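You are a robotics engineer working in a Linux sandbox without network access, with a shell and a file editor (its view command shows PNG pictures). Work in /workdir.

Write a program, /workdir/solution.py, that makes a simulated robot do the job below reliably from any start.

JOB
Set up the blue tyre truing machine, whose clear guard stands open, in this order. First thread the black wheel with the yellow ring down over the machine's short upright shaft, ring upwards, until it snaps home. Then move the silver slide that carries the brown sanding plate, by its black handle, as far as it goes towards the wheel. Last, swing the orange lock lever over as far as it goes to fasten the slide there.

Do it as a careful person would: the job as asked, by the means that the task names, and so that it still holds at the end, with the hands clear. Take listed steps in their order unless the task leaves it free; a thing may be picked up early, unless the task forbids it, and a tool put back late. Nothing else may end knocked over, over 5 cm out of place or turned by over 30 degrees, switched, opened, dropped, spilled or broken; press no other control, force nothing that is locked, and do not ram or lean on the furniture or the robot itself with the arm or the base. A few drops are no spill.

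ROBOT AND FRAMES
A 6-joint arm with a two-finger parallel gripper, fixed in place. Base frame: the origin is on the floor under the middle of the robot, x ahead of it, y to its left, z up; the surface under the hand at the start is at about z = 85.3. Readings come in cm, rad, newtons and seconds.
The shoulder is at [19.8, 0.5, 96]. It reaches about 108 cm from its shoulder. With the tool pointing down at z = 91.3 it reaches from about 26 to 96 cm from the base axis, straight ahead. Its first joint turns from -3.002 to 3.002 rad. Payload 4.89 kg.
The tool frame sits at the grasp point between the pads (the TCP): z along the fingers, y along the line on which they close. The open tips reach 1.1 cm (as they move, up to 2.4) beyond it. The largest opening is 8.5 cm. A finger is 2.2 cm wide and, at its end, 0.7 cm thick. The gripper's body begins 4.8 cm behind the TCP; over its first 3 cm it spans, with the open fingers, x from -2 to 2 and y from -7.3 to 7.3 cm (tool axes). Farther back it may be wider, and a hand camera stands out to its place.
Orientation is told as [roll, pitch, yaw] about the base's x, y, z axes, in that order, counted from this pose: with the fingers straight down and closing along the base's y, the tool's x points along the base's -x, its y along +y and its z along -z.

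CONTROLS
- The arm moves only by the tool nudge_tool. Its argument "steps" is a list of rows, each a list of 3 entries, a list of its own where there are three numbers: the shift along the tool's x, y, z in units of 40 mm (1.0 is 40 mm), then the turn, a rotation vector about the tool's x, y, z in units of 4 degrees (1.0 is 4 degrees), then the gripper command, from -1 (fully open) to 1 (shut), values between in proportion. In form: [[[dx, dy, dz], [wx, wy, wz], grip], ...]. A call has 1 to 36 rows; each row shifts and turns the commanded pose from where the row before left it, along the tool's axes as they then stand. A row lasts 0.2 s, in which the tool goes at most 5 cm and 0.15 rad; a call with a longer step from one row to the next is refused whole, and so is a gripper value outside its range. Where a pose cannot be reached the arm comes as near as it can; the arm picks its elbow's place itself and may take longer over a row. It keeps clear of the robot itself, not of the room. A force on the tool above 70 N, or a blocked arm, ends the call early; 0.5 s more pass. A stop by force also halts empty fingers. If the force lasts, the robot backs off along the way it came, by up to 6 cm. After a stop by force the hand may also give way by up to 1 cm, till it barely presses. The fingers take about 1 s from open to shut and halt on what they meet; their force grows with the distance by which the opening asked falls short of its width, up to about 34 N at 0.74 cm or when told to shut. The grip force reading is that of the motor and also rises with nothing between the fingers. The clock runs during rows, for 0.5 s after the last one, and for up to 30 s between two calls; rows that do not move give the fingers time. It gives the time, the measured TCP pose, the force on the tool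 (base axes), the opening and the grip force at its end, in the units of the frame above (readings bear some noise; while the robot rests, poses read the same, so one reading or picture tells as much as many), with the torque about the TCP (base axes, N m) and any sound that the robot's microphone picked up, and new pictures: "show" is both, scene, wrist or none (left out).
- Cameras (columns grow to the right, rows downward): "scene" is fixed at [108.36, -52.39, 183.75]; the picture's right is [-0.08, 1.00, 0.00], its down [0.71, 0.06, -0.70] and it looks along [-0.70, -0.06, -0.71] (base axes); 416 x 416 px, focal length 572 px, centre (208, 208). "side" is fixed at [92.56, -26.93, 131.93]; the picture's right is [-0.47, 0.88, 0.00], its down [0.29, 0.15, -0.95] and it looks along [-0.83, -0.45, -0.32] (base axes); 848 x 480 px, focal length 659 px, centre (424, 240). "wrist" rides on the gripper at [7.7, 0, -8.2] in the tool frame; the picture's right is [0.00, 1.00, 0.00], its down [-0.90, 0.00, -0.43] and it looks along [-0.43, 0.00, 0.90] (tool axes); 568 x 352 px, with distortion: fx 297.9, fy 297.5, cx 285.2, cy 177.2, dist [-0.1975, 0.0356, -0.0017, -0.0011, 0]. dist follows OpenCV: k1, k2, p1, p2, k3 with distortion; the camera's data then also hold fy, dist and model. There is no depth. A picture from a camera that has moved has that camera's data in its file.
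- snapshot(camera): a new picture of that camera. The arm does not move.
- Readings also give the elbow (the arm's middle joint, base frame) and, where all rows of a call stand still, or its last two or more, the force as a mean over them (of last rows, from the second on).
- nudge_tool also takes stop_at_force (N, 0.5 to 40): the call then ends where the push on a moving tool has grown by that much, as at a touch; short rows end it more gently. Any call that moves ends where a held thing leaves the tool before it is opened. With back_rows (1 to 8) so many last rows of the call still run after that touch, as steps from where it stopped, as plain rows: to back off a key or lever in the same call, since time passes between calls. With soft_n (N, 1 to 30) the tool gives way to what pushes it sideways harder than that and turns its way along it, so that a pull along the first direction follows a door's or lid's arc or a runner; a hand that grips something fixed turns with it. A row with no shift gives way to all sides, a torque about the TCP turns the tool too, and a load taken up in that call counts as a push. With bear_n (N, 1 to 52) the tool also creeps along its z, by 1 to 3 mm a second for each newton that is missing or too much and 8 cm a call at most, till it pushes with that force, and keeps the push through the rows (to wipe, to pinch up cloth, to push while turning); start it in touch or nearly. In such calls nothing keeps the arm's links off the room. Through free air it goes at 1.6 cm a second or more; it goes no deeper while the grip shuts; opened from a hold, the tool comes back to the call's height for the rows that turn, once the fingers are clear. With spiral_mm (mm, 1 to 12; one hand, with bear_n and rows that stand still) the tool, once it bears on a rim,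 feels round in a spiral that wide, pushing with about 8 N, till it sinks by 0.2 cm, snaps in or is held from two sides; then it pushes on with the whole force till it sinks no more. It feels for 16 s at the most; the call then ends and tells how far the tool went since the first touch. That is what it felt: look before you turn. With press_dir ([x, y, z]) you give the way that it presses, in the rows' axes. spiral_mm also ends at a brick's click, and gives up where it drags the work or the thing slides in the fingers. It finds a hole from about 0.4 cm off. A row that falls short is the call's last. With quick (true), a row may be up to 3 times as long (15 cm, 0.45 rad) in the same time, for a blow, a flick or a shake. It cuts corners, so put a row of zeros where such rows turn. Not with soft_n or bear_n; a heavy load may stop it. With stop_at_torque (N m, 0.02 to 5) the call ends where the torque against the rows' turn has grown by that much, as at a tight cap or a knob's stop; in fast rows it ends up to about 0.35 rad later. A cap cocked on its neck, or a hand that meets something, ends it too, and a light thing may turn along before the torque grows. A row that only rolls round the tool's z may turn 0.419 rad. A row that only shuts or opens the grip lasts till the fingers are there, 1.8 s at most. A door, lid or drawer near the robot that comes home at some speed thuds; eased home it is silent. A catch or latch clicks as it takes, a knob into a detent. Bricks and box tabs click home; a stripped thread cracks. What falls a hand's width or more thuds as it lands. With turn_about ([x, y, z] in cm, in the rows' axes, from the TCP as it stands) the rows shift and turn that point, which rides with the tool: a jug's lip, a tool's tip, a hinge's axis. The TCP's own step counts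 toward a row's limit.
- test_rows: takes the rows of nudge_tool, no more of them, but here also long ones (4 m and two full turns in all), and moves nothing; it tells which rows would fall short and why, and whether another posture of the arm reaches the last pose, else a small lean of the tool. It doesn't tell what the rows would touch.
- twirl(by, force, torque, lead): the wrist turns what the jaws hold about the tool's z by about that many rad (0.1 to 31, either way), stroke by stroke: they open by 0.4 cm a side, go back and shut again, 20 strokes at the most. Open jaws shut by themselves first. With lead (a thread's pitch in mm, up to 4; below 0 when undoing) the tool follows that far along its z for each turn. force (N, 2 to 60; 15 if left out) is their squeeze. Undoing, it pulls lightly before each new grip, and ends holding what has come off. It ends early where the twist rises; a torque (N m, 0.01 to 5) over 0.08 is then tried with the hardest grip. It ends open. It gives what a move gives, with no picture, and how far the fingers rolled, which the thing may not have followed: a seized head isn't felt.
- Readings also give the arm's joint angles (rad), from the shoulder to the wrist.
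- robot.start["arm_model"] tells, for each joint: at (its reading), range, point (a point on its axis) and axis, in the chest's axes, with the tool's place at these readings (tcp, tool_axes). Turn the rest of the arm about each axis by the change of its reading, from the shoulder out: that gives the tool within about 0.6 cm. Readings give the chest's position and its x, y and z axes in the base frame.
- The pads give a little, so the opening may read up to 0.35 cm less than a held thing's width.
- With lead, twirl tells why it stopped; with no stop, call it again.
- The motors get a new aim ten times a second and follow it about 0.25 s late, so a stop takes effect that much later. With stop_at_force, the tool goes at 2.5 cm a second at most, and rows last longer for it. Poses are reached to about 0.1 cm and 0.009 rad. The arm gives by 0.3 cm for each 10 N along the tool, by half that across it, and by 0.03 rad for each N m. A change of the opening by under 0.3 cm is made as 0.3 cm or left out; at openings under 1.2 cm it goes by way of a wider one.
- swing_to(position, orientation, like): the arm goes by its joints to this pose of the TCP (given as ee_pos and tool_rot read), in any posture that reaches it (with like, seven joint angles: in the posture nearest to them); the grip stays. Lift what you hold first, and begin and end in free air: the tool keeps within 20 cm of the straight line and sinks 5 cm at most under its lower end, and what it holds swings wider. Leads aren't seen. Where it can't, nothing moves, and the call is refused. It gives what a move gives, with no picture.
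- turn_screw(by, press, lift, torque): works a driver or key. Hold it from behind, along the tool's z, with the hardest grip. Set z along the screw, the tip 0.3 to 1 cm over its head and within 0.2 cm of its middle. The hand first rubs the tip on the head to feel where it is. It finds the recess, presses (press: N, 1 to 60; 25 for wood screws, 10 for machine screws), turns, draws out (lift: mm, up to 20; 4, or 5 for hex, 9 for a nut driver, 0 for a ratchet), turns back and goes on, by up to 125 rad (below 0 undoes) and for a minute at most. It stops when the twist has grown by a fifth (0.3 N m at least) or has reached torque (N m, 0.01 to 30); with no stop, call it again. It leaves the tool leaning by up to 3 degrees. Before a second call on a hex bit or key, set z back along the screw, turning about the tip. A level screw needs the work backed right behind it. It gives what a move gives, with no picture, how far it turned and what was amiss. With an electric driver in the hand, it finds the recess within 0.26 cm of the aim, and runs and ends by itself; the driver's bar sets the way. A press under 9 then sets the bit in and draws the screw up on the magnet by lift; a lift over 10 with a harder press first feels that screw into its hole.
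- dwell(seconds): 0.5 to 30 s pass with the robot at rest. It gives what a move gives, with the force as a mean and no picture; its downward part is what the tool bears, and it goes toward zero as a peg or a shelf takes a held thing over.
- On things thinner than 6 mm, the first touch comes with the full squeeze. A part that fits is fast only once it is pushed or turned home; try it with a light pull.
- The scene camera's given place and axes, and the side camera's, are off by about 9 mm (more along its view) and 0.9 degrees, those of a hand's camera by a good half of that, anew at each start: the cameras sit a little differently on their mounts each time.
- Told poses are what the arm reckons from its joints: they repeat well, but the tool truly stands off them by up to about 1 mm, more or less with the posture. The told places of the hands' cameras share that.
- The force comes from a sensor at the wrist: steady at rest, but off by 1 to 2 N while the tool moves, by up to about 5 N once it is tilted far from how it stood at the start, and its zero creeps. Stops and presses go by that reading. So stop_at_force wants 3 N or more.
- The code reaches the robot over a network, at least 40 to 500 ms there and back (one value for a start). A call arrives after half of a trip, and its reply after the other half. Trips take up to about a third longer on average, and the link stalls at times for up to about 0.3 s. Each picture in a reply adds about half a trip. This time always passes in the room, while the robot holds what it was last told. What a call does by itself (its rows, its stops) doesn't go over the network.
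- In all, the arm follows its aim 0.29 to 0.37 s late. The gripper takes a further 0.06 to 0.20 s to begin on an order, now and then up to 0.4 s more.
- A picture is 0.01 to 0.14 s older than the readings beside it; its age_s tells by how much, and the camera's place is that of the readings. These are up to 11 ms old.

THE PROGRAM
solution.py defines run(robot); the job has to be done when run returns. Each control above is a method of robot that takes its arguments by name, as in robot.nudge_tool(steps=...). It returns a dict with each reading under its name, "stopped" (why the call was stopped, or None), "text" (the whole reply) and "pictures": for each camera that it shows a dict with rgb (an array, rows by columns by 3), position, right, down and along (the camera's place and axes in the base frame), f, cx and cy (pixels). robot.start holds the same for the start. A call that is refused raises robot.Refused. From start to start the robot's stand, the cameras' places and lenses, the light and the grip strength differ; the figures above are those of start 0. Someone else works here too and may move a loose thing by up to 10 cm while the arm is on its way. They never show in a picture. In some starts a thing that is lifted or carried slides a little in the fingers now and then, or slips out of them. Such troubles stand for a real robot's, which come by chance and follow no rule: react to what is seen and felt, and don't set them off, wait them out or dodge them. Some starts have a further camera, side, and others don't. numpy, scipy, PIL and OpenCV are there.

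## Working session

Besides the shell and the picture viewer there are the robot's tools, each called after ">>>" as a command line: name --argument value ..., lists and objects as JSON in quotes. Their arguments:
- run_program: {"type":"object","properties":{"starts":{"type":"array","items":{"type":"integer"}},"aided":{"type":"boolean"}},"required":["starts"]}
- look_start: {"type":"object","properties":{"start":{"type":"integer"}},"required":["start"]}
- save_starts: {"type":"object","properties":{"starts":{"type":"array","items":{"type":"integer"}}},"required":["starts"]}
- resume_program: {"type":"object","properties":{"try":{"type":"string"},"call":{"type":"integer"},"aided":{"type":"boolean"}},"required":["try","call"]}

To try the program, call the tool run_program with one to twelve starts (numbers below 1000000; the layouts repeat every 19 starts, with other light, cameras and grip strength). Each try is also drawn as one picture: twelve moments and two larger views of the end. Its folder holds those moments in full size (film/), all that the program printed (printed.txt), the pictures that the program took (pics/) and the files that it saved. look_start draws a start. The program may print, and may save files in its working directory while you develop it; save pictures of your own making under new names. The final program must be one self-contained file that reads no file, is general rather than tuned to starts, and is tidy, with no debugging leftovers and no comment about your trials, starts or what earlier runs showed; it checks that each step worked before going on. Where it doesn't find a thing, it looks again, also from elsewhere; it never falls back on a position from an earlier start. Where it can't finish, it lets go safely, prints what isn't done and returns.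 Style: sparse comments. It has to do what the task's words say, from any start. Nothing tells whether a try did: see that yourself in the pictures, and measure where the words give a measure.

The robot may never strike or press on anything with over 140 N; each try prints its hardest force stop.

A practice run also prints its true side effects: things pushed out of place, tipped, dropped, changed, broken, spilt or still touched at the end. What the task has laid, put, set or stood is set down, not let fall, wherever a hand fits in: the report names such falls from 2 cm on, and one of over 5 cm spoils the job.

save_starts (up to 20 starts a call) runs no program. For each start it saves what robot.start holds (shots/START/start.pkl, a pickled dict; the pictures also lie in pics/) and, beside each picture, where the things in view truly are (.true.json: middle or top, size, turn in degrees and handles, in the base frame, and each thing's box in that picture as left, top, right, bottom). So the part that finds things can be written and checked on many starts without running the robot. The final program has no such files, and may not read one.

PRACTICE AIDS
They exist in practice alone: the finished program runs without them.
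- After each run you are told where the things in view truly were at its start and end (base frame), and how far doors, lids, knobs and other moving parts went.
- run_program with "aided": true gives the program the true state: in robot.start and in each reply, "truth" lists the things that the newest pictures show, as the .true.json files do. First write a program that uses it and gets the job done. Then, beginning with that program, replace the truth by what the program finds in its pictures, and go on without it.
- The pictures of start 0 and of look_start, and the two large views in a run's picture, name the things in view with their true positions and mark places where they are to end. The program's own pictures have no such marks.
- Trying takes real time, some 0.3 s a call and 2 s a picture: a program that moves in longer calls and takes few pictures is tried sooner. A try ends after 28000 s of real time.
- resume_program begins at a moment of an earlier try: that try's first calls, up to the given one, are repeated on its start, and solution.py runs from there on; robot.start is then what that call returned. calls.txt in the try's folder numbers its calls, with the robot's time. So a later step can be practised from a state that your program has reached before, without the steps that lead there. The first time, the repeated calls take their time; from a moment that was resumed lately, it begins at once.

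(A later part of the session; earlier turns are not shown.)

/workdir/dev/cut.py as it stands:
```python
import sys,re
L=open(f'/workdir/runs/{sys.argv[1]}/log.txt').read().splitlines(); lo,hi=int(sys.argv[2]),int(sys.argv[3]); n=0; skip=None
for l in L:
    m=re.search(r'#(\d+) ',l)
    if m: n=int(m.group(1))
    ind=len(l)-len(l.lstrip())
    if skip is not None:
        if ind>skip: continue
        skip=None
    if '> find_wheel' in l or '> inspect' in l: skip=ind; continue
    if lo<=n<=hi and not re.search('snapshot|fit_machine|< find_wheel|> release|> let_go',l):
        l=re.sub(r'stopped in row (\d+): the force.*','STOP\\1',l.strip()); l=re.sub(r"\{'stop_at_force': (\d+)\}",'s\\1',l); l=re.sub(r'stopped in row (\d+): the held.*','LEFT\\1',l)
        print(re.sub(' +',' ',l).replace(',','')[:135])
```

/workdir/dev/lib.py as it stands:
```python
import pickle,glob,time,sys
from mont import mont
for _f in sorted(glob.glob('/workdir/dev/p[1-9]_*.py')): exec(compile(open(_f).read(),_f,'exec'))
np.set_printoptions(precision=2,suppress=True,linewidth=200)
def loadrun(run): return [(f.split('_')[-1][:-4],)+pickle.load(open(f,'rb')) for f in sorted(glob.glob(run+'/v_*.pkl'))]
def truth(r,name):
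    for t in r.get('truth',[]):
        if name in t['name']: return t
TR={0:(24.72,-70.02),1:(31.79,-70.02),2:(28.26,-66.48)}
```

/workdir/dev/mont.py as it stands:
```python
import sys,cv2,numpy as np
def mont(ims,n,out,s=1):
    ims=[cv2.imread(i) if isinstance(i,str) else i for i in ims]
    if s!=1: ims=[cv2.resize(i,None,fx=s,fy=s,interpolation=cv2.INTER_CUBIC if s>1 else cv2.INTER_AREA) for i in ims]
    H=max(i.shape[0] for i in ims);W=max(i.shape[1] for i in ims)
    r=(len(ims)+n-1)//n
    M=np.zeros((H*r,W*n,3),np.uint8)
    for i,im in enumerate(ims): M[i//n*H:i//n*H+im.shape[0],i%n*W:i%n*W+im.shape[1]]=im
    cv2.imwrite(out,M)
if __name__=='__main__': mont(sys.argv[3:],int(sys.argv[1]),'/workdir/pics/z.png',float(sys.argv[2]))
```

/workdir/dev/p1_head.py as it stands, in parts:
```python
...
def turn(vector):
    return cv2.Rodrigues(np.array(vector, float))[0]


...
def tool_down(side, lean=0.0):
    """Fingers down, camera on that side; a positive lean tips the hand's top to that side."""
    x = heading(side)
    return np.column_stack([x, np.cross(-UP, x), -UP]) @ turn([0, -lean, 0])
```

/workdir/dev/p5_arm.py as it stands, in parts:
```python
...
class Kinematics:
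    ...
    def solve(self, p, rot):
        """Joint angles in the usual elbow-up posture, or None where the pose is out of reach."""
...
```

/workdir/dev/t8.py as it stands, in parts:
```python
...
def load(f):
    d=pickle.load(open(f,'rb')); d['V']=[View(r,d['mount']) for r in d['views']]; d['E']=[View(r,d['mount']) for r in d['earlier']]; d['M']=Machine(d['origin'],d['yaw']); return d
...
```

>>> run_program --starts '[8,10,13,14,12,38]' --aided true

```text
start 8: the program ran to its end; ended at 241 s after 133 calls; force stops 0; side effects: none; picture: runs/023_start8/film.png
truly, at the start (base frame, cm): truer arbor middle [30.1, -71.1, 93.8], turned to 0.0 degrees (shut 0.0, open 360.0); truer feed slide middle [24.2, -65.2, 93.8], slid to 0.0 (shut 0.0, open 2.6); truer feed lock lever middle [24.9, -62.2, 94.2], turned to 0.0 degrees (shut 0.0, open 70.0); tyre warmer lid middle [19.0, -41.8, 93.4], turned to -0.0 degrees (shut 0.0, open 105.0); warmer heat dial middle [22.9, -32.0, 92.5], turned to 0.0 degrees (shut 0.0, open 140.0); sprung abrasive plate middle [26.7, -67.7, 95.8], slid to -0.0 (shut 0.0, open 0.3); tyre warmer middle [21.2, -39.6, 88.9], turned 135.0 degrees; hex driver middle [46.0, -48.2, 93.8], turned 135.0 degrees; tyre truer middle [28.3, -66.5, 90.9], turned 135.0 degrees; truer power switch middle [38.2, -67.9, 92.4], slid to 0.0 (shut 0.0, open 1.0); hex driver middle [48.6, -50.7, 93.8], turned 135.0 degrees; sponge middle [46.0, -38.9, 86.9]; truer guard middle [22.5, -78.2, 96.5], turned to 105.0 degrees (shut 0.0, open 105.0); hex driver middle [51.1, -53.2, 93.8], turned 135.0 degrees; tyre warmer cord middle [2.7, -54.7, 86.1]; driver stand middle [49.9, -52.0, 87.6], turned 135.0 degrees
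truly, at the end (base frame, cm): truer arbor middle [30.1, -71.1, 93.8], turned to -14.6 degrees (shut 0.0, open 360.0); truer feed slide middle [26.0, -67.1, 93.8], slid to 2.59 (shut 0.0, open 2.6); truer feed lock lever middle [26.4, -62.5, 94.2], turned to 70.0 degrees (shut 0.0, open 70.0); sprung abrasive plate middle [28.5, -69.5, 95.8], slid to 0.06 (shut 0.0, open 0.3); yellow-ringed rear wheel middle [30.1, -71.1, 95.7], turned -105.0 degrees; truer guard middle [22.5, -78.2, 96.5], turned to 105.0 degrees (shut 0.0, open 105.0); tyre truer middle [28.3, -66.5, 90.9], turned 135.0 degrees; truer power switch middle [38.2, -67.9, 92.4], slid to 0.0 (shut 0.0, open 1.0); tyre truer plug middle [5.2, -74.0, 94.2], turned 135.0 degrees; tyre truer cord middle [10.8, -71.1, 86.7]; tyre warmer lid middle [19.0, -41.8, 93.4], turned to -0.0 degrees (shut 0.0, open 105.0); tyre warmer plug middle [-6.1, -62.7, 94.2], turned 135.0 degrees; tyre warmer cord middle [2.7, -54.7, 86.1]; hex driver middle [46.0, -48.2, 93.8], turned 135.0 degrees; tyre warmer middle [21.2, -39.6, 88.9], turned 135.0 degrees; blue-ringed rear wheel middle [49.5, -64.3, 87.1], turned -175.0 degrees
truly, parts that move: truer arbor turns from 0 (shut) to 360 (open) degrees: 0 at the start, -14.6 to 0.1 on the way, -14.6 at the end; truer feed slide slides from 0 (shut) to 26 (open) mm: 0 at the start, 0 to 26 on the way, 25.9 at the end; truer feed lock lever turns from 0 (shut) to 70 (open) degrees: 0 at the start, 0 to 70 on the way, 70 at the end; tyre warmer lid turns from 0 (shut) to 105 (open) degrees: -0 at the start, -0 to -0 on the way, -0 at the end; warmer heat dial turns from 0 (shut) to 140 (open) degrees: 0 at the start, 0 to 0 on the way, 0 at the end; sprung abrasive plate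 slides from 0 (shut) to 3 (open) mm: -0 at the start, -0 to 0.6 on the way, 0.6 at the end; truer power switch slides from 0 (shut) to 10 (open) mm: 0 at the start, 0 to 0 on the way, 0 at the end; truer guard turns from 0 (shut) to 105 (open) degrees: 105 at the start, 105 to 105 on the way, 105 at the end
{'drops': [[5.7, -1.5, 3.6, 0, 0]], 'start': 8}
saw ([20.0, 17.0, -4.6], 2, 160) true [([19.9, 16.9, -4.6], 0)]
saw ([6.3, 0.8, 2.2], 90, 13) true [([6.3, 0.8, 2.1], 90)]
saw ([21.0, 16.0, -4.7], 1, 156) true [([20.9, 15.9, -4.6], 0)]
Done: the wheel is home, the slide is at its stop and the lever is locked.

start 10: the program ran to its end; ended at 278 s after 131 calls; force stops 0; side effects: none; picture: runs/023_start10/film.png
truly, at the start (base frame, cm): truer arbor middle [33.6, -74.6, 93.8], turned to 0.0 degrees (shut 0.0, open 360.0); truer feed slide middle [27.7, -68.8, 93.8], slid to 0.0 (shut 0.0, open 2.6); truer feed lock lever middle [28.4, -65.7, 94.2], turned to 0.0 degrees (shut 0.0, open 70.0); tyre warmer lid middle [22.6, -45.3, 93.4], turned to -0.0 degrees (shut 0.0, open 105.0); warmer heat dial middle [26.4, -35.5, 92.5], turned to 0.0 degrees (shut 0.0, open 140.0); tyre warmer middle [24.7, -43.1, 88.9], turned 135.0 degrees; hex driver middle [49.6, -51.7, 93.8], turned 135.0 degrees; sprung abrasive plate middle [30.2, -71.2, 95.8], slid to -0.0 (shut 0.0, open 0.3); hex driver middle [52.1, -54.2, 93.8], turned 135.0 degrees; sponge middle [49.5, -42.4, 86.9]; truer power switch middle [41.7, -71.4, 92.4], slid to 0.0 (shut 0.0, open 1.0); hex driver middle [54.7, -56.8, 93.8], turned 135.0 degrees; tyre truer middle [31.8, -70.0, 90.9], turned 135.0 degrees; driver stand middle [53.4, -55.5, 87.6], turned 135.0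 degrees; hex driver middle [57.2, -59.3, 93.8], turned 135.0 degrees; microfibre cloth middle [41.7, -23.7, 85.3], its own corners [[56.1, -22.6, 85.3], [41.1, -9.7, 85.3], [28.1, -24.7, 85.6], [43.1, -37.5, 85.3]], 100% lying open
truly, at the end (base frame, cm): truer arbor middle [33.6, -74.6, 93.8], turned to 0.7 degrees (shut 0.0, open 360.0); truer feed slide middle [29.6, -70.6, 93.8], slid to 2.6 (shut 0.0, open 2.6); truer feed lock lever middle [29.9, -66.0, 94.2], turned to 70.0 degrees (shut 0.0, open 70.0); sprung abrasive plate middle [32.0, -73.0, 95.8], slid to 0.06 (shut 0.0, open 0.3); yellow-ringed rear wheel middle [33.6, -74.6, 95.7], turned -136.0 degrees; truer guard middle [26.0, -81.7, 96.5], turned to 105.0 degrees (shut 0.0, open 105.0); tyre truer middle [31.8, -70.0, 90.9], turned 135.0 degrees; truer power switch middle [41.7, -71.4, 92.4], slid to 0.0 (shut 0.0, open 1.0); tyre truer plug middle [8.8, -77.5, 94.2], turned 135.0 degrees; tyre truer cord middle [14.3, -74.7, 86.7]; tyre warmer lid middle [22.6, -45.3, 93.4], turned to -0.0 degrees (shut 0.0, open 105.0); tyre warmer plug middle [-2.6, -66.2, 94.2], turned 135.0 degrees; tyre warmer cord middle [6.3, -58.3, 86.1]; tyre warmer middle [24.7, -43.1, 88.9], turned 135.0 degrees; hex driver middle [49.6, -51.7, 93.8], turned 135.0 degrees; blue-ringed rear wheel middle [53.0, -67.9, 87.1], turned -175.0 degrees
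truly, parts that move: truer arbor turns from 0 (shut) to 360 (open) degrees: 0 at the start, -0.1 to 0.7 on the way, 0.7 at the end; truer feed slide slides from 0 (shut) to 26 (open) mm: 0 at the start, 0 to 26 on the way, 26 at the end; truer feed lock lever turns from 0 (shut) to 70 (open) degrees: 0 at the start, 0 to 70 on the way, 70 at the end; tyre warmer lid turns from 0 (shut) to 105 (open) degrees: -0 at the start, -0 to -0 on the way, -0 at the end; warmer heat dial turns from 0 (shut) to 140 (open) degrees: 0 at the start, 0 to 0 on the way, 0 at the end; sprung abrasive plate slides from 0 (shut) to 3 (open) mm: -0 at the start, -0 to 0.6 on the way, 0.6 at the end; truer power switch slides from 0 (shut) to 10 (open) mm: 0 at the start, 0 to 0 on the way, 0 at the end; truer guard turns from 0 (shut) to 105 (open) degrees: 105 at the start, 105 to 105 on the way, 105 at the end
{'drops': [[3, 8.6, 6, 0, 0]], 'start': 10}
saw ([20.1, 16.9, -4.6], 4, 135) true [([20.0, 17.0, -4.6], 0)]
saw ([3.0, 9.9, -4.3], 90, 49) true [([3.0, 10.4, -4.2], 90)]
saw ([18.9, 16.5, -4.6], 3, 130) true [([18.8, 16.5, -4.6], 0)]
Done: the wheel is home, the slide is at its stop and the lever is locked.

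start 13: the program ran to its end; ended at 280 s after 141 calls; force stops 0; side effects: none; picture: runs/023_start13/film.png
truly, at the start (base frame, cm): truer arbor middle [33.6, -74.6, 93.8], turned to 0.0 degrees (shut 0.0, open 360.0); truer feed slide middle [27.7, -68.8, 93.8], slid to 0.0 (shut 0.0, open 2.6); truer feed lock lever middle [28.4, -65.7, 94.2], turned to 0.0 degrees (shut 0.0, open 70.0); tyre warmer plug middle [-2.6, -66.2, 94.2], turned 135.0 degrees; tyre warmer lid middle [22.6, -45.3, 93.4], turned to -0.0 degrees (shut 0.0, open 105.0); tyre warmer cord middle [6.3, -58.3, 86.1]; warmer heat dial middle [26.4, -35.5, 92.5], turned to 0.0 degrees (shut 0.0, open 140.0); tyre warmer middle [24.7, -43.1, 88.9], turned 135.0 degrees; tyre truer plug middle [8.8, -77.5, 94.2], turned 135.0 degrees; sprung abrasive plate middle [30.2, -71.2, 95.8], slid to -0.0 (shut 0.0, open 0.3); tyre truer cord middle [14.3, -74.7, 86.7]
truly, at the end (base frame, cm): truer arbor middle [33.6, -74.6, 93.8], turned to -0.2 degrees (shut 0.0, open 360.0); truer feed slide middle [29.6, -70.6, 93.8], slid to 2.59 (shut 0.0, open 2.6); truer feed lock lever middle [29.9, -66.0, 94.2], turned to 70.0 degrees (shut 0.0, open 70.0); sprung abrasive plate middle [32.0, -73.0, 95.8], slid to 0.07 (shut 0.0, open 0.3); yellow-ringed rear wheel middle [33.6, -74.6, 95.7], turned -160.0 degrees; truer guard middle [26.0, -81.7, 96.5], turned to 105.0 degrees (shut 0.0, open 105.0); tyre truer middle [31.8, -70.0, 90.9], turned 135.0 degrees; truer power switch middle [41.7, -71.4, 92.4], slid to 0.0 (shut 0.0, open 1.0); tyre truer plug middle [8.8, -77.5, 94.2], turned 135.0 degrees; tyre truer cord middle [14.3, -74.7, 86.7]; tyre warmer lid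 middle [22.6, -45.3, 93.4], turned to -0.0 degrees (shut 0.0, open 105.0); tyre warmer plug middle [-2.6, -66.2, 94.2], turned 135.0 degrees; tyre warmer cord middle [6.3, -58.3, 86.1]; tyre warmer middle [24.7, -43.1, 88.9], turned 135.0 degrees; hex driver middle [49.6, -51.7, 93.8], turned 135.0 degrees; blue-ringed rear wheel middle [53.0, -67.9, 87.1], turned -175.0 degrees
truly, parts that move: truer arbor turns from 0 (shut) to 360 (open) degrees: 0 at the start, -0.2 to 0.2 on the way, -0.2 at the end; truer feed slide slides from 0 (shut) to 26 (open) mm: 0 at the start, 0 to 26 on the way, 25.9 at the end; truer feed lock lever turns from 0 (shut) to 70 (open) degrees: 0 at the start, 0 to 70 on the way, 70 at the end; tyre warmer lid turns from 0 (shut) to 105 (open) degrees: -0 at the start, -0 to -0 on the way, -0 at the end; warmer heat dial turns from 0 (shut) to 140 (open) degrees: 0 at the start, 0 to 0 on the way, 0 at the end; sprung abrasive plate slides from 0 (shut) to 3 (open) mm: -0 at the start, -0 to 0.8 on the way, 0.7 at the end; truer power switch slides from 0 (shut) to 10 (open) mm: 0 at the start, 0 to 0 on the way, 0 at the end; truer guard turns from 0 (shut) to 105 (open) degrees: 105 at the start, 105 to 105 on the way, 105 at the end
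{'moves': [[9, -1, 25]], 'start': 13}
saw ([20.1, 17.0, -4.6], 2, 143) true [([20.1, 17.1, -4.6], 0)]
staged cost 0.011
#47 None ['out of reach, approached as far as the arm can: row 4 (row 4: joint 3 at its end (1 is at the shoulder); short by 1.3 cm and 0.0 rad)']
saw ([30.0, 15.3, -4.3], 10, 120) true [([29.9, 15.4, -4.3], 8)]
saw ([30.0, 15.3, -4.4], 10, 126) true [([29.9, 15.4, -4.3], 8)]
#70 stopped in row 4: the held thing left the tool; the commanded pose is now the measured one []
saw ([28.5, 16.5, -4.4], 10, 113) true [([28.5, 16.6, -4.3], 8)]
Done: the wheel is home, the slide is at its stop and the lever is locked.

start 14: the program ran to its end; ended at 233 s after 119 calls; force stops 0; side effects: none; picture: runs/023_start14/film.png
truly, at the start (base frame, cm): truer arbor middle [30.1, -71.1, 93.8], turned to 0.0 degrees (shut 0.0, open 360.0); truer feed slide middle [24.2, -65.2, 93.8], slid to 0.0 (shut 0.0, open 2.6); truer feed lock lever middle [24.9, -62.2, 94.2], turned to 0.0 degrees (shut 0.0, open 70.0); sponge middle [46.0, -38.9, 86.9]; hex driver middle [46.0, -48.2, 93.8], turned 135.0 degrees; microfibre cloth middle [38.2, -20.2, 85.3], its own corners [[52.5, -19.0, 85.3], [37.6, -6.2, 85.3], [24.6, -21.2, 85.6], [39.5, -34.0, 85.3]], 100% lying open; warmer heat dial middle [22.9, -32.0, 92.5], turned to 0.0 degrees (shut 0.0, open 140.0); hex driver middle [48.6, -50.7, 93.8], turned 135.0 degrees; dusting brush middle [61.4, -38.5, 85.8], turned -155.0 degrees; hex driver middle [51.1, -53.2, 93.8], turned 135.0 degrees; driver stand middle [49.9, -52.0, 87.6], turned 135.0 degrees; hex driver middle [53.7, -55.8, 93.8], turned 135.0 degrees; tyre warmer lid middle [19.0, -41.8, 93.4], turned to -0.0 degrees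 (shut 0.0, open 105.0)
truly, at the end (base frame, cm): truer arbor middle [30.1, -71.1, 93.8], turned to 0.5 degrees (shut 0.0, open 360.0); truer feed slide middle [26.0, -67.1, 93.8], slid to 2.59 (shut 0.0, open 2.6); truer feed lock lever middle [26.4, -62.5, 94.2], turned to 70.0 degrees (shut 0.0, open 70.0); sprung abrasive plate middle [28.5, -69.5, 95.8], slid to 0.07 (shut 0.0, open 0.3); yellow-ringed rear wheel middle [30.1, -71.1, 95.7], turned -155.0 degrees; truer guard middle [22.5, -78.2, 96.5], turned to 105.0 degrees (shut 0.0, open 105.0); tyre truer middle [28.3, -66.5, 90.9], turned 135.0 degrees; truer power switch middle [38.2, -67.9, 92.4], slid to 0.0 (shut 0.0, open 1.0); tyre truer plug middle [5.2, -74.0, 94.2], turned 135.0 degrees; tyre truer cord middle [10.8, -71.1, 86.7]; tyre warmer lid middle [19.0, -41.8, 93.4], turned to -0.0 degrees (shut 0.0, open 105.0); tyre warmer plug middle [-6.1, -62.7, 94.2], turned 135.0 degrees; tyre warmer cord middle [2.7, -54.7, 86.1]; hex driver middle [46.0, -48.2, 93.8], turned 135.0 degrees; tyre warmer middle [21.2, -39.6, 88.9], turned 135.0 degrees; blue-ringed rear wheel middle [49.5, -64.3, 87.1], turned -175.0 degrees
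truly, parts that move: truer arbor turns from 0 (shut) to 360 (open) degrees: 0 at the start, 0 to 0.5 on the way, 0.5 at the end; truer feed slide slides from 0 (shut) to 26 (open) mm: 0 at the start, 0 to 26 on the way, 25.9 at the end; truer feed lock lever turns from 0 (shut) to 70 (open) degrees: 0 at the start, 0 to 70 on the way, 70 at the end; warmer heat dial turns from 0 (shut) to 140 (open) degrees: 0 at the start, 0 to 0 on the way, 0 at the end; tyre warmer lid turns from 0 (shut) to 105 (open) degrees: -0 at the start, -0 to -0 on the way, -0 at the end; sprung abrasive plate slides from 0 (shut) to 3 (open) mm: -0 at the start, -0 to 0.8 on the way, 0.7 at the end; truer power switch slides from 0 (shut) to 10 (open) mm: 0 at the start, 0 to 0 on the way, 0 at the end; truer guard turns from 0 (shut) to 105 (open) degrees: 105 at the start, 105 to 105 on the way, 105 at the end
{'moves': [[-4, -8]], 'noside': 1, 'start': 14}
saw ([20.0, 17.0, -4.7], 3, 134) true [([19.9, 17.1, -4.6], 0)]
staged cost 0.003
saw ([15.7, 8.8, -4.7], 1, -112) true [([15.8, 8.8, -4.6], 0)]
saw ([15.8, 8.8, -4.7], 1, -179) true [([15.8, 8.8, -4.6], 0)]
Done: the wheel is home, the slide is at its stop and the lever is locked.

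start 12: the program ran to its end; ended at 164 s after 96 calls; force stops 0; side effects: none; picture: runs/023_start12/film.png
truly, at the start (base frame, cm): truer arbor middle [26.5, -74.6, 93.8], turned to 0.0 degrees (shut 0.0, open 360.0); truer feed slide middle [20.7, -68.8, 93.8], slid to 0.0 (shut 0.0, open 2.6); truer feed lock lever middle [21.3, -65.7, 94.2], turned to 0.0 degrees (shut 0.0, open 70.0); tyre warmer lid middle [15.5, -45.3, 93.4], turned to -0.0 degrees (shut 0.0, open 105.0); sprung abrasive plate middle [23.1, -71.2, 95.8], slid to -0.0 (shut 0.0, open 0.3); tyre warmer plug middle [-9.6, -66.2, 94.2], turned 135.0 degrees; tyre warmer cord middle [-0.8, -58.3, 86.1]; tyre warmer middle [17.7, -43.1, 88.9], turned 135.0 degrees; tyre truer plug middle [1.7, -77.5, 94.2], turned 135.0 degrees; warmer heat dial middle [19.4, -35.5, 92.5], turned to 0.0 degrees (shut 0.0, open 140.0); tyre truer middle [24.7, -70.0, 90.9], turned 135.0 degrees; truer guard middle [19.0, -81.7, 96.5], turned to 105.0 degrees (shut 0.0, open 105.0); tyre truer cord middle [7.3, -74.7, 86.7]; truer power switch middle [34.6, -71.4, 92.4], slid to 0.0 (shut 0.0, open 1.0); hex driver middle [42.5, -51.7, 93.8], turned 135.0 degrees; hex driver middle [45.0, -54.2, 93.8], turned 135.0 degrees
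truly, at the end (base frame, cm): truer arbor middle [26.5, -74.6, 93.8], turned to -0.2 degrees (shut 0.0, open 360.0); truer feed slide middle [22.5, -70.6, 93.8], slid to 2.59 (shut 0.0, open 2.6); truer feed lock lever middle [22.8, -66.0, 94.2], turned to 70.0 degrees (shut 0.0, open 70.0); sprung abrasive plate middle [24.9, -73.0, 95.8], slid to 0.07 (shut 0.0, open 0.3); yellow-ringed rear wheel middle [26.5, -74.6, 95.7], turned -140.0 degrees; truer guard middle [19.0, -81.7, 96.5], turned to 105.0 degrees (shut 0.0, open 105.0); tyre truer middle [24.8, -70.0, 90.9], turned 135.0 degrees; truer power switch middle [34.7, -71.4, 92.4], slid to 0.0 (shut 0.0, open 1.0); tyre truer plug middle [1.7, -77.5, 94.2], turned 135.0 degrees; tyre truer cord middle [7.3, -74.7, 86.7]; tyre warmer lid middle [15.5, -45.3, 93.4], turned to -0.0 degrees (shut 0.0, open 105.0); tyre warmer plug middle [-9.6, -66.2, 94.2], turned 135.0 degrees; tyre warmer cord middle [-0.8, -58.3, 86.1]; hex driver middle [42.5, -51.7, 93.8], turned 135.0 degrees; tyre warmer middle [17.7, -43.1, 88.9], turned 135.0 degrees; blue-ringed rear wheel middle [46.0, -67.9, 87.1], turned -175.0 degrees
truly, parts that move: truer arbor turns from 0 (shut) to 360 (open) degrees: 0 at the start, -0.5 to 0.2 on the way, -0.2 at the end; truer feed slide slides from 0 (shut) to 26 (open) mm: 0 at the start, 0 to 26 on the way, 25.9 at the end; truer feed lock lever turns from 0 (shut) to 70 (open) degrees: 0 at the start, 0 to 70 on the way, 70 at the end; tyre warmer lid turns from 0 (shut) to 105 (open) degrees: -0 at the start, -0 to -0 on the way, -0 at the end; sprung abrasive plate slides from 0 (shut) to 3 (open) mm: -0 at the start, -0 to 0.7 on the way, 0.7 at the end; warmer heat dial turns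 from 0 (shut) to 140 (open) degrees: 0 at the start, 0 to 0 on the way, 0 at the end; truer guard turns from 0 (shut) to 105 (open) degrees: 105 at the start, 105 to 105 on the way, 105 at the end; truer power switch slides from 0 (shut) to 10 (open) mm: 0 at the start, 0 to 0 on the way, 0 at the end
{'nofixed': 1, 'weak': 4, 'start': 12}
#2 None ["out of reach, approached as far as the arm can: row 9 (row 9: the arm would meet the robot's body; short by 0.7 cm and 0.087 rad)"]
saw ([20.1, 17.0, -4.6], 1, 149) true [([20.1, 16.9, -4.6], 0)]
#50 stopped in row 4: the held thing left the tool; the commanded pose is now the measured one []
Done: the wheel is home, the slide is at its stop and the lever is locked.

start 38: the program ran to its end; ended at 266 s after 127 calls; force stops 0; side effects: none; picture: runs/023_start38/film.png
truly, at the start (base frame, cm): truer arbor middle [26.5, -74.6, 93.8], turned to 0.0 degrees (shut 0.0, open 360.0); truer feed slide middle [20.7, -68.8, 93.8], slid to 0.0 (shut 0.0, open 2.6); truer feed lock lever middle [21.3, -65.7, 94.2], turned to 0.0 degrees (shut 0.0, open 70.0); tyre warmer lid middle [15.5, -45.3, 93.4], turned to -0.0 degrees (shut 0.0, open 105.0); warmer heat dial middle [19.4, -35.5, 92.5], turned to 0.0 degrees (shut 0.0, open 140.0); tyre warmer plug middle [-9.6, -66.2, 94.2], turned 135.0 degrees; tyre warmer cord middle [-0.8, -58.3, 86.1]; tyre warmer middle [17.7, -43.1, 88.9], turned 135.0 degrees
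truly, at the end (base frame, cm): truer arbor middle [26.5, -74.6, 93.8], turned to 0.8 degrees (shut 0.0, open 360.0); truer feed slide middle [22.5, -70.6, 93.8], slid to 2.59 (shut 0.0, open 2.6); truer feed lock lever middle [22.8, -66.0, 94.2], turned to 70.0 degrees (shut 0.0, open 70.0); sprung abrasive plate middle [24.9, -73.0, 95.8], slid to 0.06 (shut 0.0, open 0.3); yellow-ringed rear wheel middle [26.5, -74.6, 95.7], turned 14.0 degrees; truer guard middle [19.0, -81.7, 96.5], turned to 105.0 degrees (shut 0.0, open 105.0); tyre truer middle [24.8, -70.0, 90.9], turned 135.0 degrees; truer power switch middle [34.7, -71.4, 92.4], slid to 0.0 (shut 0.0, open 1.0); tyre truer plug middle [1.7, -77.5, 94.2], turned 135.0 degrees; tyre truer cord middle [7.3, -74.7, 86.7]; tyre warmer lid middle [15.5, -45.3, 93.4], turned to -0.0 degrees (shut 0.0, open 105.0); tyre warmer plug middle [-9.6, -66.2, 94.2], turned 135.0 degrees; tyre warmer cord middle [-0.8, -58.3, 86.1]; hex driver middle [42.5, -51.7, 93.8], turned 135.0 degrees; tyre warmer middle [17.7, -43.1, 88.9], turned 135.0 degrees; blue-ringed rear wheel middle [46.0, -67.9, 87.1], turned -175.0 degrees
truly, parts that move: truer arbor turns from 0 (shut) to 360 (open) degrees: 0 at the start, 0 to 0.8 on the way, 0.8 at the end; truer feed slide slides from 0 (shut) to 26 (open) mm: 0 at the start, 0 to 26 on the way, 25.9 at the end; truer feed lock lever turns from 0 (shut) to 70 (open) degrees: 0 at the start, 0 to 70 on the way, 70 at the end; tyre warmer lid turns from 0 (shut) to 105 (open) degrees: -0 at the start, -0 to -0 on the way, -0 at the end; warmer heat dial turns from 0 (shut) to 140 (open) degrees: 0 at the start, 0 to 0 on the way, 0 at the end; sprung abrasive plate slides from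 0 (shut) to 3 (open) mm: -0 at the start, -0 to 0.7 on the way, 0.6 at the end; truer power switch slides from 0 (shut) to 10 (open) mm: 0 at the start, 0 to 0 on the way, 0 at the end; truer guard turns from 0 (shut) to 105 (open) degrees: 105 at the start, 105 to 105 on the way, 105 at the end
{'moves': [[3, 8]], 'start': 38}
saw ([20.1, 17.0, -4.6], 4, 134) true [([20.1, 17.0, -4.5], 0)]
staged cost 0.001
saw ([22.9, 25.1, -4.6], 4, -129) true [([23.1, 25.0, -4.5], 0)]
saw ([23.0, 25.0, -4.6], 3, 141) true [([23.1, 25.0, -4.5], 0)]
Done: the wheel is home, the slide is at its stop and the lever is locked.
```

```bash
cd /workdir; python3 dev/cut.py 023_start12 28 66; echo; python3 dev/cut.py 023_start13 60 76
```

```text
#28 57.0 2 [50.95 -72.09 91.75] F [0.3 0.1 0.8] w 5.85 [([50.9 -72.1 87.1] 0)]
#29 59.8 10 s6 [50.95 -72.15 88.34] F [-0.1 -0.7 0.8] w 5.85 [([50.9 -72.1 87.1] 0)]
#30 61.5 3 [50.97 -72.12 88.36] F [-0.16 -0.3 1.09] w 4.33 [([50.9 -72.1 87.1] 0)]
< close_on True
> see_held ( )
= fit_ring W(top [ 50.77 -72.02 88.68] ax [-0. -0. 1.] seen 1.00)
< see_held True
< pick True
> thread ()
#32 63.6 3 [50.97 -72.11 92.31] F [0.4 0.3 -0.7] w 4.33 [([50.9 -72.1 91.0] 0)]
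#33 64.9 3 [50.92 -72.21 100.42] F [0.3 0.0 -0.2] w 4.33 [([50.9 -72.2 99.2] 0)]
#34 68.3 13 [26.52 -74.42 100.36] F [0.27 -0.61 0.35] w 4.33 [([26.5 -74.5 99.1] 0)]
> align ()
> see_held ( )
= fit_ring W(top [ 26.36 -74.53 100.71] ax [-0.02 0. 1. ] seen 1.00)
< see_held True
#36 70.0 2 [26.45 -74.5 98.37] F [-0.5 0.0 0.6] w 4.33 [([26.4 -74.5 97.1] 0)]
#37 71.2 2 [26.54 -74.4 98.38] F [-0.1 -0.5 0.3] w 4.33 [([26.5 -74.5 97.1] 0)]
> see_held ( )
= fit_ring W(top [ 26.4 -74.57 98.7 ] ax [-0.02 0. 1. ] seen 1.00)
< see_held True
< align True
#39 75.2 16 s5 [26.57 -74.53 97.06] F [0.4 -0.1 1.8] w 4.33 STOP13
> bear_down ( 4 10)
#40 78.0 10 {'bear_n': 4} [26.57 -74.52 97.06] F [-0.32 -0.71 3.31] w 4.33 [([26.5 -74.6 95.8] 0)]
#41 79.7 3 [26.58 -74.51 96.91] F [0.2 -0.13 1.48] w 5.5 [([26.5 -74.6 95.8] 0)]
#42 81.5 5 [26.6 -74.51 102.9] F [0.2 -0.2 0.5] w 5.5 [([26.5 -74.6 95.8] 0)]
< thread True
> wheel_state ()
< inspect
= fit_ring W(top [ 26.56 -74.69 97.35] ax [0. 0. 1.] seen 1.00)
< wheel_state loose
> press_rim ()
#45 85.6 3 [19.95 -68.09 102.63] F [0.02 -0.66 -0.04] w 3.0 [([26.5 -74.6 95.8] 0)]
#46 87.5 6 [26.56 -74.48 101.86] F [0.37 -0.55 0.33] w 3.0 [([26.5 -74.6 95.8] 0)]
#47 90.8 19 s5 [26.48 -74.56 99.96] F [0.3 -0.6 1.8] w 3.0 STOP13
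> bear_down ( 32 10)
#48 93.6 10 {'bear_n': 32} [26.48 -74.52 99.82] F [-1.03 0.38 26.56] w 3.08 ['heard: snap'] [([26.5 -74.6 95.7] 0)]
#49 94.9 3 [26.48 -74.52 99.82] F [-1.28 0.59 32.51] w 3.08 [([26.5 -74.6 95.7] 0)]
#50 96.3 6 [26.53 -74.48 102.37] F [0.0 0.0 0.0] w 2.89 LEFT4
> wheel_state ()
< inspect
= fit_ring W(top [ 26.5 -74.6 97.39] ax [0. 0. 1.] seen 1.00)
< wheel_state home
> move_slide ()
> gauge ( <function slide_offset at 0x7f12ad5d04a0>)
< inspect
< gauge 0.04
> push_handle ( 0.04)
#55 101.5 3 [19.98 -68.13 102.65] F [0.22 -0.42 1.14] w 2.89 [([26.5 -74.6 95.7] 0)]
#56 102.7 2 [19.09 -67.26 100.23] F [1.1 0.1 0.6] w 2.89 [([26.5 -74.6 95.7] 0)]
#57 105.3 9 s6 [19.11 -67.26 97.35] F [-0.2 -0.3 1.2] w 2.89 [([26.5 -74.6 95.7] 0)]
#58 107.0 3 [19.09 -67.26 97.36] F [-0.24 0.16 1.26] w 1.6 [([26.5 -74.6 95.7] 0)]
#59 109.4 8 s12 [20.49 -68.66 97.37] F [-3.0 0.0 2.4] w 1.6 [([26.5 -74.6 95.7] 0)]
> creep_to_stop ( (([ 20.67 -68.78 97.3 ] None [ 0.71 -0.7 0. ]) ([ 20.73 -68.84 97.3 ] None [ 0.71 -0.7 0. ]) ([ 20.79 -68.9 97.3 ] No
#60 110.7 3 [20.56 -68.74 97.37] F [-3.29 -0.11 1.56] w 1.6 [([26.5 -74.6 95.7] 0)]
#61 112.1 3 [20.62 -68.78 97.37] F [-3.1 -0.15 1.6] w 1.6 [([26.5 -74.6 95.7] 0)]
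#62 113.4 3 [20.71 -68.86 97.35] F [-3.19 -0.04 1.52] w 1.6 [([26.5 -74.6 95.7] 0)]
#63 114.8 3 [20.74 -68.9 97.35] F [-3.1 -0.11 1.56] w 1.6 [([26.5 -74.6 95.7] 0)]
#64 116.2 3 [20.79 -68.95 97.35] F [-3.16 -0.09 1.51] w 1.6 [([26.5 -74.6 95.7] 0)]
#65 117.5 3 [20.83 -68.99 97.36] F [-3.36 0.13 1.37] w 1.6 [([26.5 -74.6 95.7] 0)]
#66 118.9 3 [20.85 -69.02 97.36] F [-3.74 0.58 1.43] w 1.6 [([26.5 -74.6 95.7] 0)]

> pick ( W(top [ 63.61 -80.14 89.15] ax [-0.1 0.14 0.98] seen 0.99) )
#61 132.3 3 [62.98 -72.47 105.73] F [-0.31 0.0 0.5] w 5.75 [([63.8 -80.3 87.4] 8)]
> hover ( [ 63.66 -80.21 88.66] R(side 90 lean 30))
#62 135.8 14 [63.72 -70.39 105.75] F [-0.99 0.36 0.25] w 5.75 [([63.8 -80.3 87.4] 8)]
#63 143.0 32 s8 [63.7 -77.68 93.0] F [-0.66 0.21 0.74] w 5.75 [([63.8 -80.3 87.4] 8)]
< hover True
= fit_ring W(top [ 63.65 -80.2 89.15] ax [-0.1 0.14 0.98] seen 1.00)
> close_on ( [ 63.7 -80.27 88.66])
#65 144.6 2 [63.76 -78.55 91.65] F [-0.8 0.0 -0.4] w 5.75 [([63.8 -80.3 87.4] 8)]
#66 147.4 10 s6 [63.78 -80.36 90.34] F [0.0 0.6 0.2] w 5.75 [([63.8 -80.3 87.4] 8)]
#67 149.1 3 [63.75 -80.32 90.36] F [-0.49 0.11 1.29] w 4.32 [([63.9 -80.3 87.4] 9)]
< close_on True
> see_held ( )
= fit_ring W(top [ 63.77 -80.16 89.18] ax [-0.06 0.13 0.99] seen 1.00)
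< see_held True
< pick True
> thread ()
#69 151.3 3 [63.71 -78.26 92.12] F [-0.4 0.1 0.0] w 4.32 [([63.9 -78.2 89.1] 8)]
#70 152.8 4 [63.72 -78.26 101.92] F [-0.1 0.6 -0.1] w 1.77 LEFT4
< thread False
#71 154.9 3 [63.71 -78.27 101.91] F [-0.11 0.43 -0.15] w 5.8 [([63.6 -78.4 87.4] 8)]
#72 156.9 6 [63.77 -75.3 107.13] F [-0.7 -0.3 -0.1] w 5.8 [([63.6 -78.4 87.4] 8)]
```

```bash
cd /workdir/runs/023_start13; ls . film pics | head -60; grep -n "^6[0-9]\b\|^ *6[0-9][ :.]" calls.txt | cut -c1-260; head -3 calls.txt | cut -c1-300
```

```text
.:
calls.txt
film
film.png
log.txt
pics
printed.txt
solution.py
w_00.pkl
w_01.pkl
w_02.pkl
w_03.pkl

film:
00_0s.png
01_14s.png
02_31s.png
03_54s.png
04_75s.png
05_93s.png
06_112s.png
07_143s.png
08_170s.png
09_204s.png
10_239s.png
11_280s.png

pics:
000_scene.json
000_scene.png
000_side.json
000_side.png
000_wrist.json
000_wrist.png
001_scene.json
001_scene.png
002_side.json
002_side.png
005_wrist.json
005_wrist.png
007_wrist.json
007_wrist.png
010_wrist.json
010_wrist.png
012_wrist.json
012_wrist.png
015_wrist.json
015_wrist.png
016_scene.json
016_scene.png
017_side.json
017_side.png
019_wrist.json
019_wrist.png
022_wrist.json
022_wrist.png
024_wrist.json
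024_wrist.png
031_wrist.json
031_wrist.png
60:60 126.3 s snapshot
61:61 132.3 s nudge_tool
62:62 135.8 s nudge_tool
63:63 143.0 s nudge_tool
64:64 143.2 s snapshot
65:65 144.6 s nudge_tool
66:66 147.4 s nudge_tool
67:67 149.1 s nudge_tool
68:68 149.2 s snapshot
69:69 151.3 s nudge_tool
1 0.1 s snapshot
2 0.3 s snapshot
3 7.0 s nudge_tool
```

```bash
cd /workdir/runs/023_start13; ls pics | grep -E "^0(6[0-9]|7[0-9])" ; python3 ../../dev/mont.py 3 0.8 film/07_143s.png pics/064_wrist.png pics/068_wrist.png; python3 ../../dev/cut.py 023_start13 84 112
```

```text
065_wrist.json
065_wrist.png
067_wrist.json
067_wrist.png
070_wrist.json
070_wrist.png
072_wrist.json
072_wrist.png
075_wrist.json
075_wrist.png
077_wrist.json
077_wrist.png
#84 190.9 2 [63.65 -77.14 91.89] F [-0.1 0.2 0.5] w 5.8 [([63.6 -78.4 87.4] 8)]
#85 193.7 10 s6 [63.59 -78.3 88.62] F [-0.9 0.2 0.8] w 5.8 [([63.6 -78.4 87.4] 8)]
#86 195.4 3 [63.6 -78.3 88.64] F [-0.92 0.25 0.98] w 4.32 [([63.7 -78.4 87.4] 8)]
< close_on True
> see_held ( )
= fit_ring W(top [ 63.71 -78.26 89.16] ax [0. 0.14 0.99] seen 1.00)
< see_held True
< pick True
> thread ()
#88 197.5 3 [63.58 -76.89 92.37] F [-0.1 0.0 -0.1] w 4.32 [([63.7 -77.0 91.1] 8)]
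#89 198.9 3 [62.71 -75.69 100.22] F [0.0 0.0 -0.2] w 4.32 [([62.8 -75.8 98.9] 8)]
#90 202.0 12 [33.48 -74.6 100.28] F [-0.5 0.9 0.59] w 4.32 [([33.6 -74.6 99.0] 1)]
> align ()
> see_held ( )
= fit_ring W(top [ 33.44 -74.75 100.7 ] ax [ 0.01 -0.02 1. ] seen 1.00)
< see_held True
#92 204.0 2 [33.6 -74.57 98.38] F [-1.2 0.5 0.9] w 4.32 [([33.7 -74.5 97.1] 1)]
> see_held ( )
= fit_ring W(top [ 33.56 -74.74 98.78] ax [ 0.01 -0. 1. ] seen 1.00)
< see_held True
< align True
#94 207.8 16 s5 [33.55 -74.63 97.12] F [-1.3 0.5 2.6] w 4.32 STOP13
> bear_down ( 25 10)
#95 210.5 10 {'bear_n': 25} [33.52 -74.6 96.95] F [-3.97 2.38 20.78] w 4.32 ['heard: snap'] [([33.6 -74.6 95.7] 0)]
#96 212.9 3 [33.52 -74.6 96.95] F [-1.08 0.56 1.61] w 5.52 [([33.6 -74.6 95.7] 0)]
#97 214.9 6 [34.57 -73.65 101.47] F [-0.9 0.8 0.7] w 5.52 [([33.6 -74.6 95.7] 0)]
< thread True
> wheel_state ()
< inspect
= fit_ring W(top [ 33.55 -74.65 97.44] ax [0. 0. 1.] seen 1.00)
< wheel_state home
> move_slide ()
> gauge ( <function slide_offset at 0x7ff08e86c4a0>)
< inspect
< gauge 0.00
> push_handle ( 0.00)
#103 221.5 3 [26.98 -68.19 102.73] F [0.17 0.07 0.54] w 2.99 [([33.6 -74.6 95.7] 0)]
#104 222.7 2 [26.06 -67.35 100.24] F [0.0 0.2 1.3] w 2.99 [([33.6 -74.6 95.7] 0)]
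#105 223.8 2 [26.16 -67.35 100.27] F [-0.5 0.1 1.2] w 2.99 [([33.6 -74.6 95.7] 0)]
#106 226.4 9 s6 [26.17 -67.37 97.42] F [-0.6 0.4 1.1] w 2.99 [([33.6 -74.6 95.7] 0)]
#107 228.3 3 [26.15 -67.35 97.3] F [-1.09 0.84 1.34] w 1.61 [([33.6 -74.6 95.7] 0)]
#108 230.9 9 s12 [27.58 -68.77 97.32] F [-1.5 2.0 0.8] w 1.61 [([33.6 -74.6 95.7] 0)]
> creep_to_stop ( (([ 27.76 -68.84 97.31] None [ 0.71 -0.7 0. ]) ([ 27.81 -68.89 97.31] None [ 0.71 -0.7 0. ]) ([ 27.87 -68.95 97.31] N
#109 232.4 3 [27.65 -68.85 97.32] F [-3.14 1.29 0.72] w 1.61 [([33.6 -74.6 95.7] 0)]
#110 233.8 3 [27.66 -68.85 97.32] F [-3.31 0.25 0.84] w 1.61 [([33.6 -74.6 95.7] 0)]
#111 235.1 3 [27.75 -68.93 97.32] F [-4.07 0.24 0.69] w 1.61 [([33.6 -74.6 95.7] 0)]
#112 236.5 3 [27.82 -68.99 97.31] F [-3.81 0.42 0.7] w 1.61 [([33.6 -74.6 95.7] 0)][ WARN:0@0.022] global loadsave.cpp:275 findDecoder imread_('pics/064_wrist.png'): can't open/read file: check file path/integrity
[ WARN:0@0.023] global loadsave.cpp:275 findDecoder imread_('pics/068_wrist.png'): can't open/read file: check file path/integrity
Traceback (most recent call last):
  File "/workdir/runs/023_start13/../../dev/mont.py", line 10, in <module>
    if __name__=='__main__': mont(sys.argv[3:],int(sys.argv[1]),'/workdir/pics/z.png',float(sys.argv[2]))
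                             ~~~~^^^^^^^^^^^^^^^^^^^^^^^^^^^^^^^^^^^^^^^^^^^^^^^^^^^^^^^^^^^^^^^^^^^^^^^^
  File "/workdir/runs/023_start13/../../dev/mont.py", line 4, in mont
    if s!=1: ims=[cv2.resize(i,None,fx=s,fy=s,interpolation=cv2.INTER_CUBIC if s>1 else cv2.INTER_AREA) for i in ims]
                  ~~~~~~~~~~^^^^^^^^^^^^^^^^^^^^^^^^^^^^^^^^^^^^^^^^^^^^^^^^^^^^^^^^^^^^^^^^^^^^^^^^^^^
cv2.error: OpenCV(4.12.0) /io/opencv/modules/imgproc/src/resize.cpp:4208: error: (-215:Assertion failed) !ssize.empty() in function 'resize'
```

View /workdir/pics/z.png

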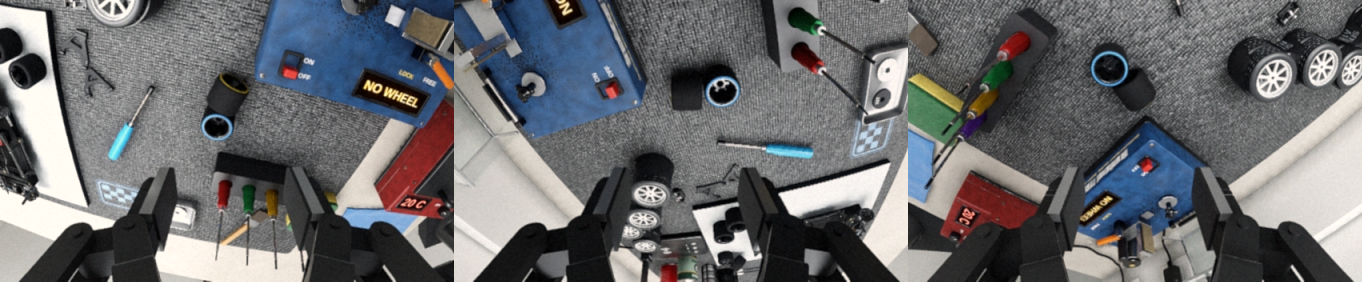

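```bash
cd /workdir/runs/023_start13; python3 ../../dev/mont.py 3 0.8 film/07_143s.png pics/065_wrist.png pics/070_wrist.png; cat pics/070_wrist.json | head -c 600; grep -n "^ *#6[3-9] \|^ *#70 " log.txt | cut -c1-250
```

```text
{"position": [47.62, -78.79, 114.11], "right": [-0.8758, 0.4132, -0.2496], "down": [0.2474, 0.8283, 0.5028], "along": [0.4144, 0.3786, -0.8276], "f": 297.9, "cx": 285.2, "cy": 177.2, "fy": 297.5, "dist": [-0.1975, 0.0356, -0.0017, -0.0011, 0], "model": "radial", "age_s": 0.035}151:      #63 143.0 32 {'stop_at_force': 8} [63.7, -77.68, 93.0] F [-0.66, 0.21, 0.74] w 5.75   [([63.8, -80.3, 87.4], 8)]
153:    #64 snapshot {'camera': 'wrist'} [([63.8, -80.3, 87.4], 8)]
156:      #65 144.6 2  [63.76, -78.55, 91.65] F [-0.8, 0.0, -0.4] w 5.75   [([63.8, -80.3, 87.4], 8)]
157:      #66 147.4 10 {'stop_at_force': 6} [63.78, -80.36, 90.34] F [0.0, 0.6, 0.2] w 5.75   [([63.8, -80.3, 87.4], 8)]
158:      #67 149.1 3  [63.75, -80.32, 90.36] F [-0.49, 0.11, 1.29] w 4.32   [([63.9, -80.3, 87.4], 9)]
160:    #68 snapshot {'camera': 'wrist'} [([63.9, -80.3, 87.4], 9)]
166:    #69 151.3 3  [63.71, -78.26, 92.12] F [-0.4, 0.1, 0.0] w 4.32   [([63.9, -78.2, 89.1], 8)]
167:    #70 152.8 4  [63.72, -78.26, 101.92] F [-0.1, 0.6, -0.1] w 1.77 stopped in row 4: the held thing left the tool; the commanded pose is now the measured one  [([63.6, -78.4, 87.4], 8)]
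```

View /workdir/pics/z.png

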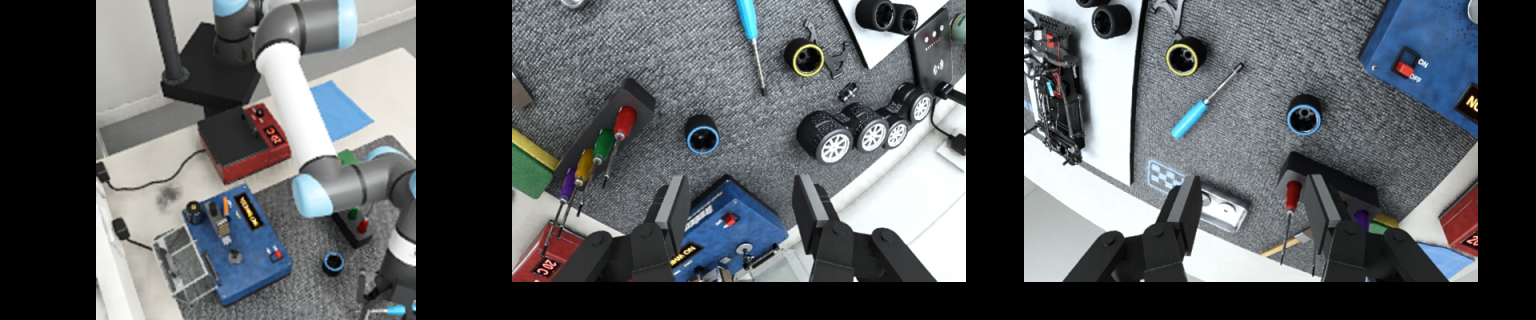

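```bash
cd /workdir/dev; cat > t17.py <<'E'
from lib import *
st=pickle.load(open('/workdir/shots/13/start.pkl','rb')); K=Kinematics(st)
print(K.points); print(K.axes); print(K.tcp, K.zero)
def pts(joints):
    rot, shift, points, axes = np.eye(3), np.zeros(3), [], []
    for point, axis, angle in zip(K.points, K.axes, joints - K.zero):
        points.append(rot @ point + shift); axes.append(rot@axis)
        step = turn(axis * angle)
        shift, rot = shift + rot @ (point - step @ point), rot @ step
    return np.array(points),np.array(axes)
for p,side,lean in (([63.78,-80.36,90.34],90,30),([63.7,-80.27,88.66],90,30),([63.6,-78.3,88.6],90,20),([58,-72,88.4],45,0)):
    j=K.solve(np.array(p),tool_down(np.radians(side),np.radians(lean))); print(p,j)
    if j is not None: print(np.hstack(pts(j)))
E
python3 t17.py; grep -n "hover" ../runs/023_start13/log.txt | cut -c1-150
```

```text
[[  6.01  -0.02  95.99]
 [ 19.01  -4.66  95.99]
 [ 19.01  -4.66  95.99]
 [  7.79   2.87 138.36]
 [ -5.39 -34.   140.3 ]
 [  6.57 -38.27 140.3 ]
 [  3.2  -47.68 130.31]]
[[ 0.    0.    1.  ]
 [ 0.94 -0.34  0.  ]
 [ 0.    0.    0.  ]
 [ 0.94 -0.34  0.  ]
 [-0.94  0.34  0.  ]
 [ 0.34  0.94 -0.  ]
 [-0.    0.   -1.  ]]
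[  3.18 -47.68 116.1 ] [-1.91 -0.08  0.    1.6   1.52  1.57 -1.91]
[63.78, -80.36, 90.34] [-1.02  1.25  0.    0.39  2.09  1.84  0.49]
[[  6.01  -0.02  95.99   0.     0.     1.  ]
 [ 17.76   7.22  95.99   0.85   0.52   0.  ]
 [ 17.76   7.22  95.99   0.     0.     0.  ]
 [ 27.75 -33.98 109.42   0.85   0.52  -0.  ]
 [ 48.26 -67.29 106.89  -0.85  -0.52   0.  ]
 [ 59.08 -60.63 106.89  -0.47   0.76  -0.44]
 [ 63.78 -73.26 102.65   0.    -0.5   -0.87]]
[63.7, -80.27, 88.66] [-1.02  1.25  0.    0.43  2.13  1.84  0.49]
[[  6.01  -0.02  95.99   0.     0.     1.  ]
 [ 17.76   7.22  95.99   0.85   0.52   0.  ]
 [ 17.76   7.22  95.99   0.     0.     0.  ]
 [ 27.75 -34.   109.37   0.85   0.52  -0.  ]
 [ 48.18 -67.2  105.21  -0.85  -0.52   0.  ]
 [ 59.   -60.54 105.21  -0.47   0.76  -0.44]
 [ 63.7  -73.17 100.97   0.    -0.5   -0.87]]
[63.6, -78.3, 88.6] [-1.03  1.3   0.    0.25  1.85  1.75  0.51]
[[  6.01  -0.02  95.99   0.     0.     1.  ]
 [ 17.85   7.08  95.99   0.86   0.51   0.  ]
 [ 17.85   7.08  95.99   0.     0.     0.  ]
 [ 27.65 -34.76 107.44   0.86   0.51   0.  ]
 [ 47.8  -68.37 108.37  -0.86  -0.51  -0.  ]
 [ 58.69 -61.84 108.36  -0.49   0.82  -0.3 ]
 [ 63.6  -73.44 101.95   0.    -0.34  -0.94]]
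[58, -72, 88.4] [-1.1   1.14  0.    0.46  1.6   1.57  1.26]
[[  6.01  -0.02  95.99   0.     0.     1.  ]
 [ 18.29   6.28  95.99   0.89   0.46   0.  ]
 [ 18.29   6.28  95.99   0.     0.     0.  ]
 [ 24.25 -34.04 113.76   0.89   0.46   0.  ]
 [ 42.14 -68.91 112.6   -0.89  -0.46  -0.  ]
 [ 53.43 -63.11 112.6   -0.46   0.89  -0.  ]
 [ 58.   -72.   102.61   0.    -0.    -1.  ]]
58:    > hover ( [ 57.92 -72.2   88.4 ] R(side 0 lean -0))
62:    < hover True
79:    > hover ( [ 63.5  -79.29  90.27] R(side 105 lean 25))
83:    < hover True
91:    > hover ( [ 57.92 -72.2   88.4 ] R(side 0 lean -0))
96:    < hover True
149:    > hover ( [ 63.66 -80.21  88.66] R(side 90 lean 30))
152:    < hover True
197:    > hover ( [ 63.52 -78.3   88.65] R(side 90 lean 20))
200:    < hover True
```

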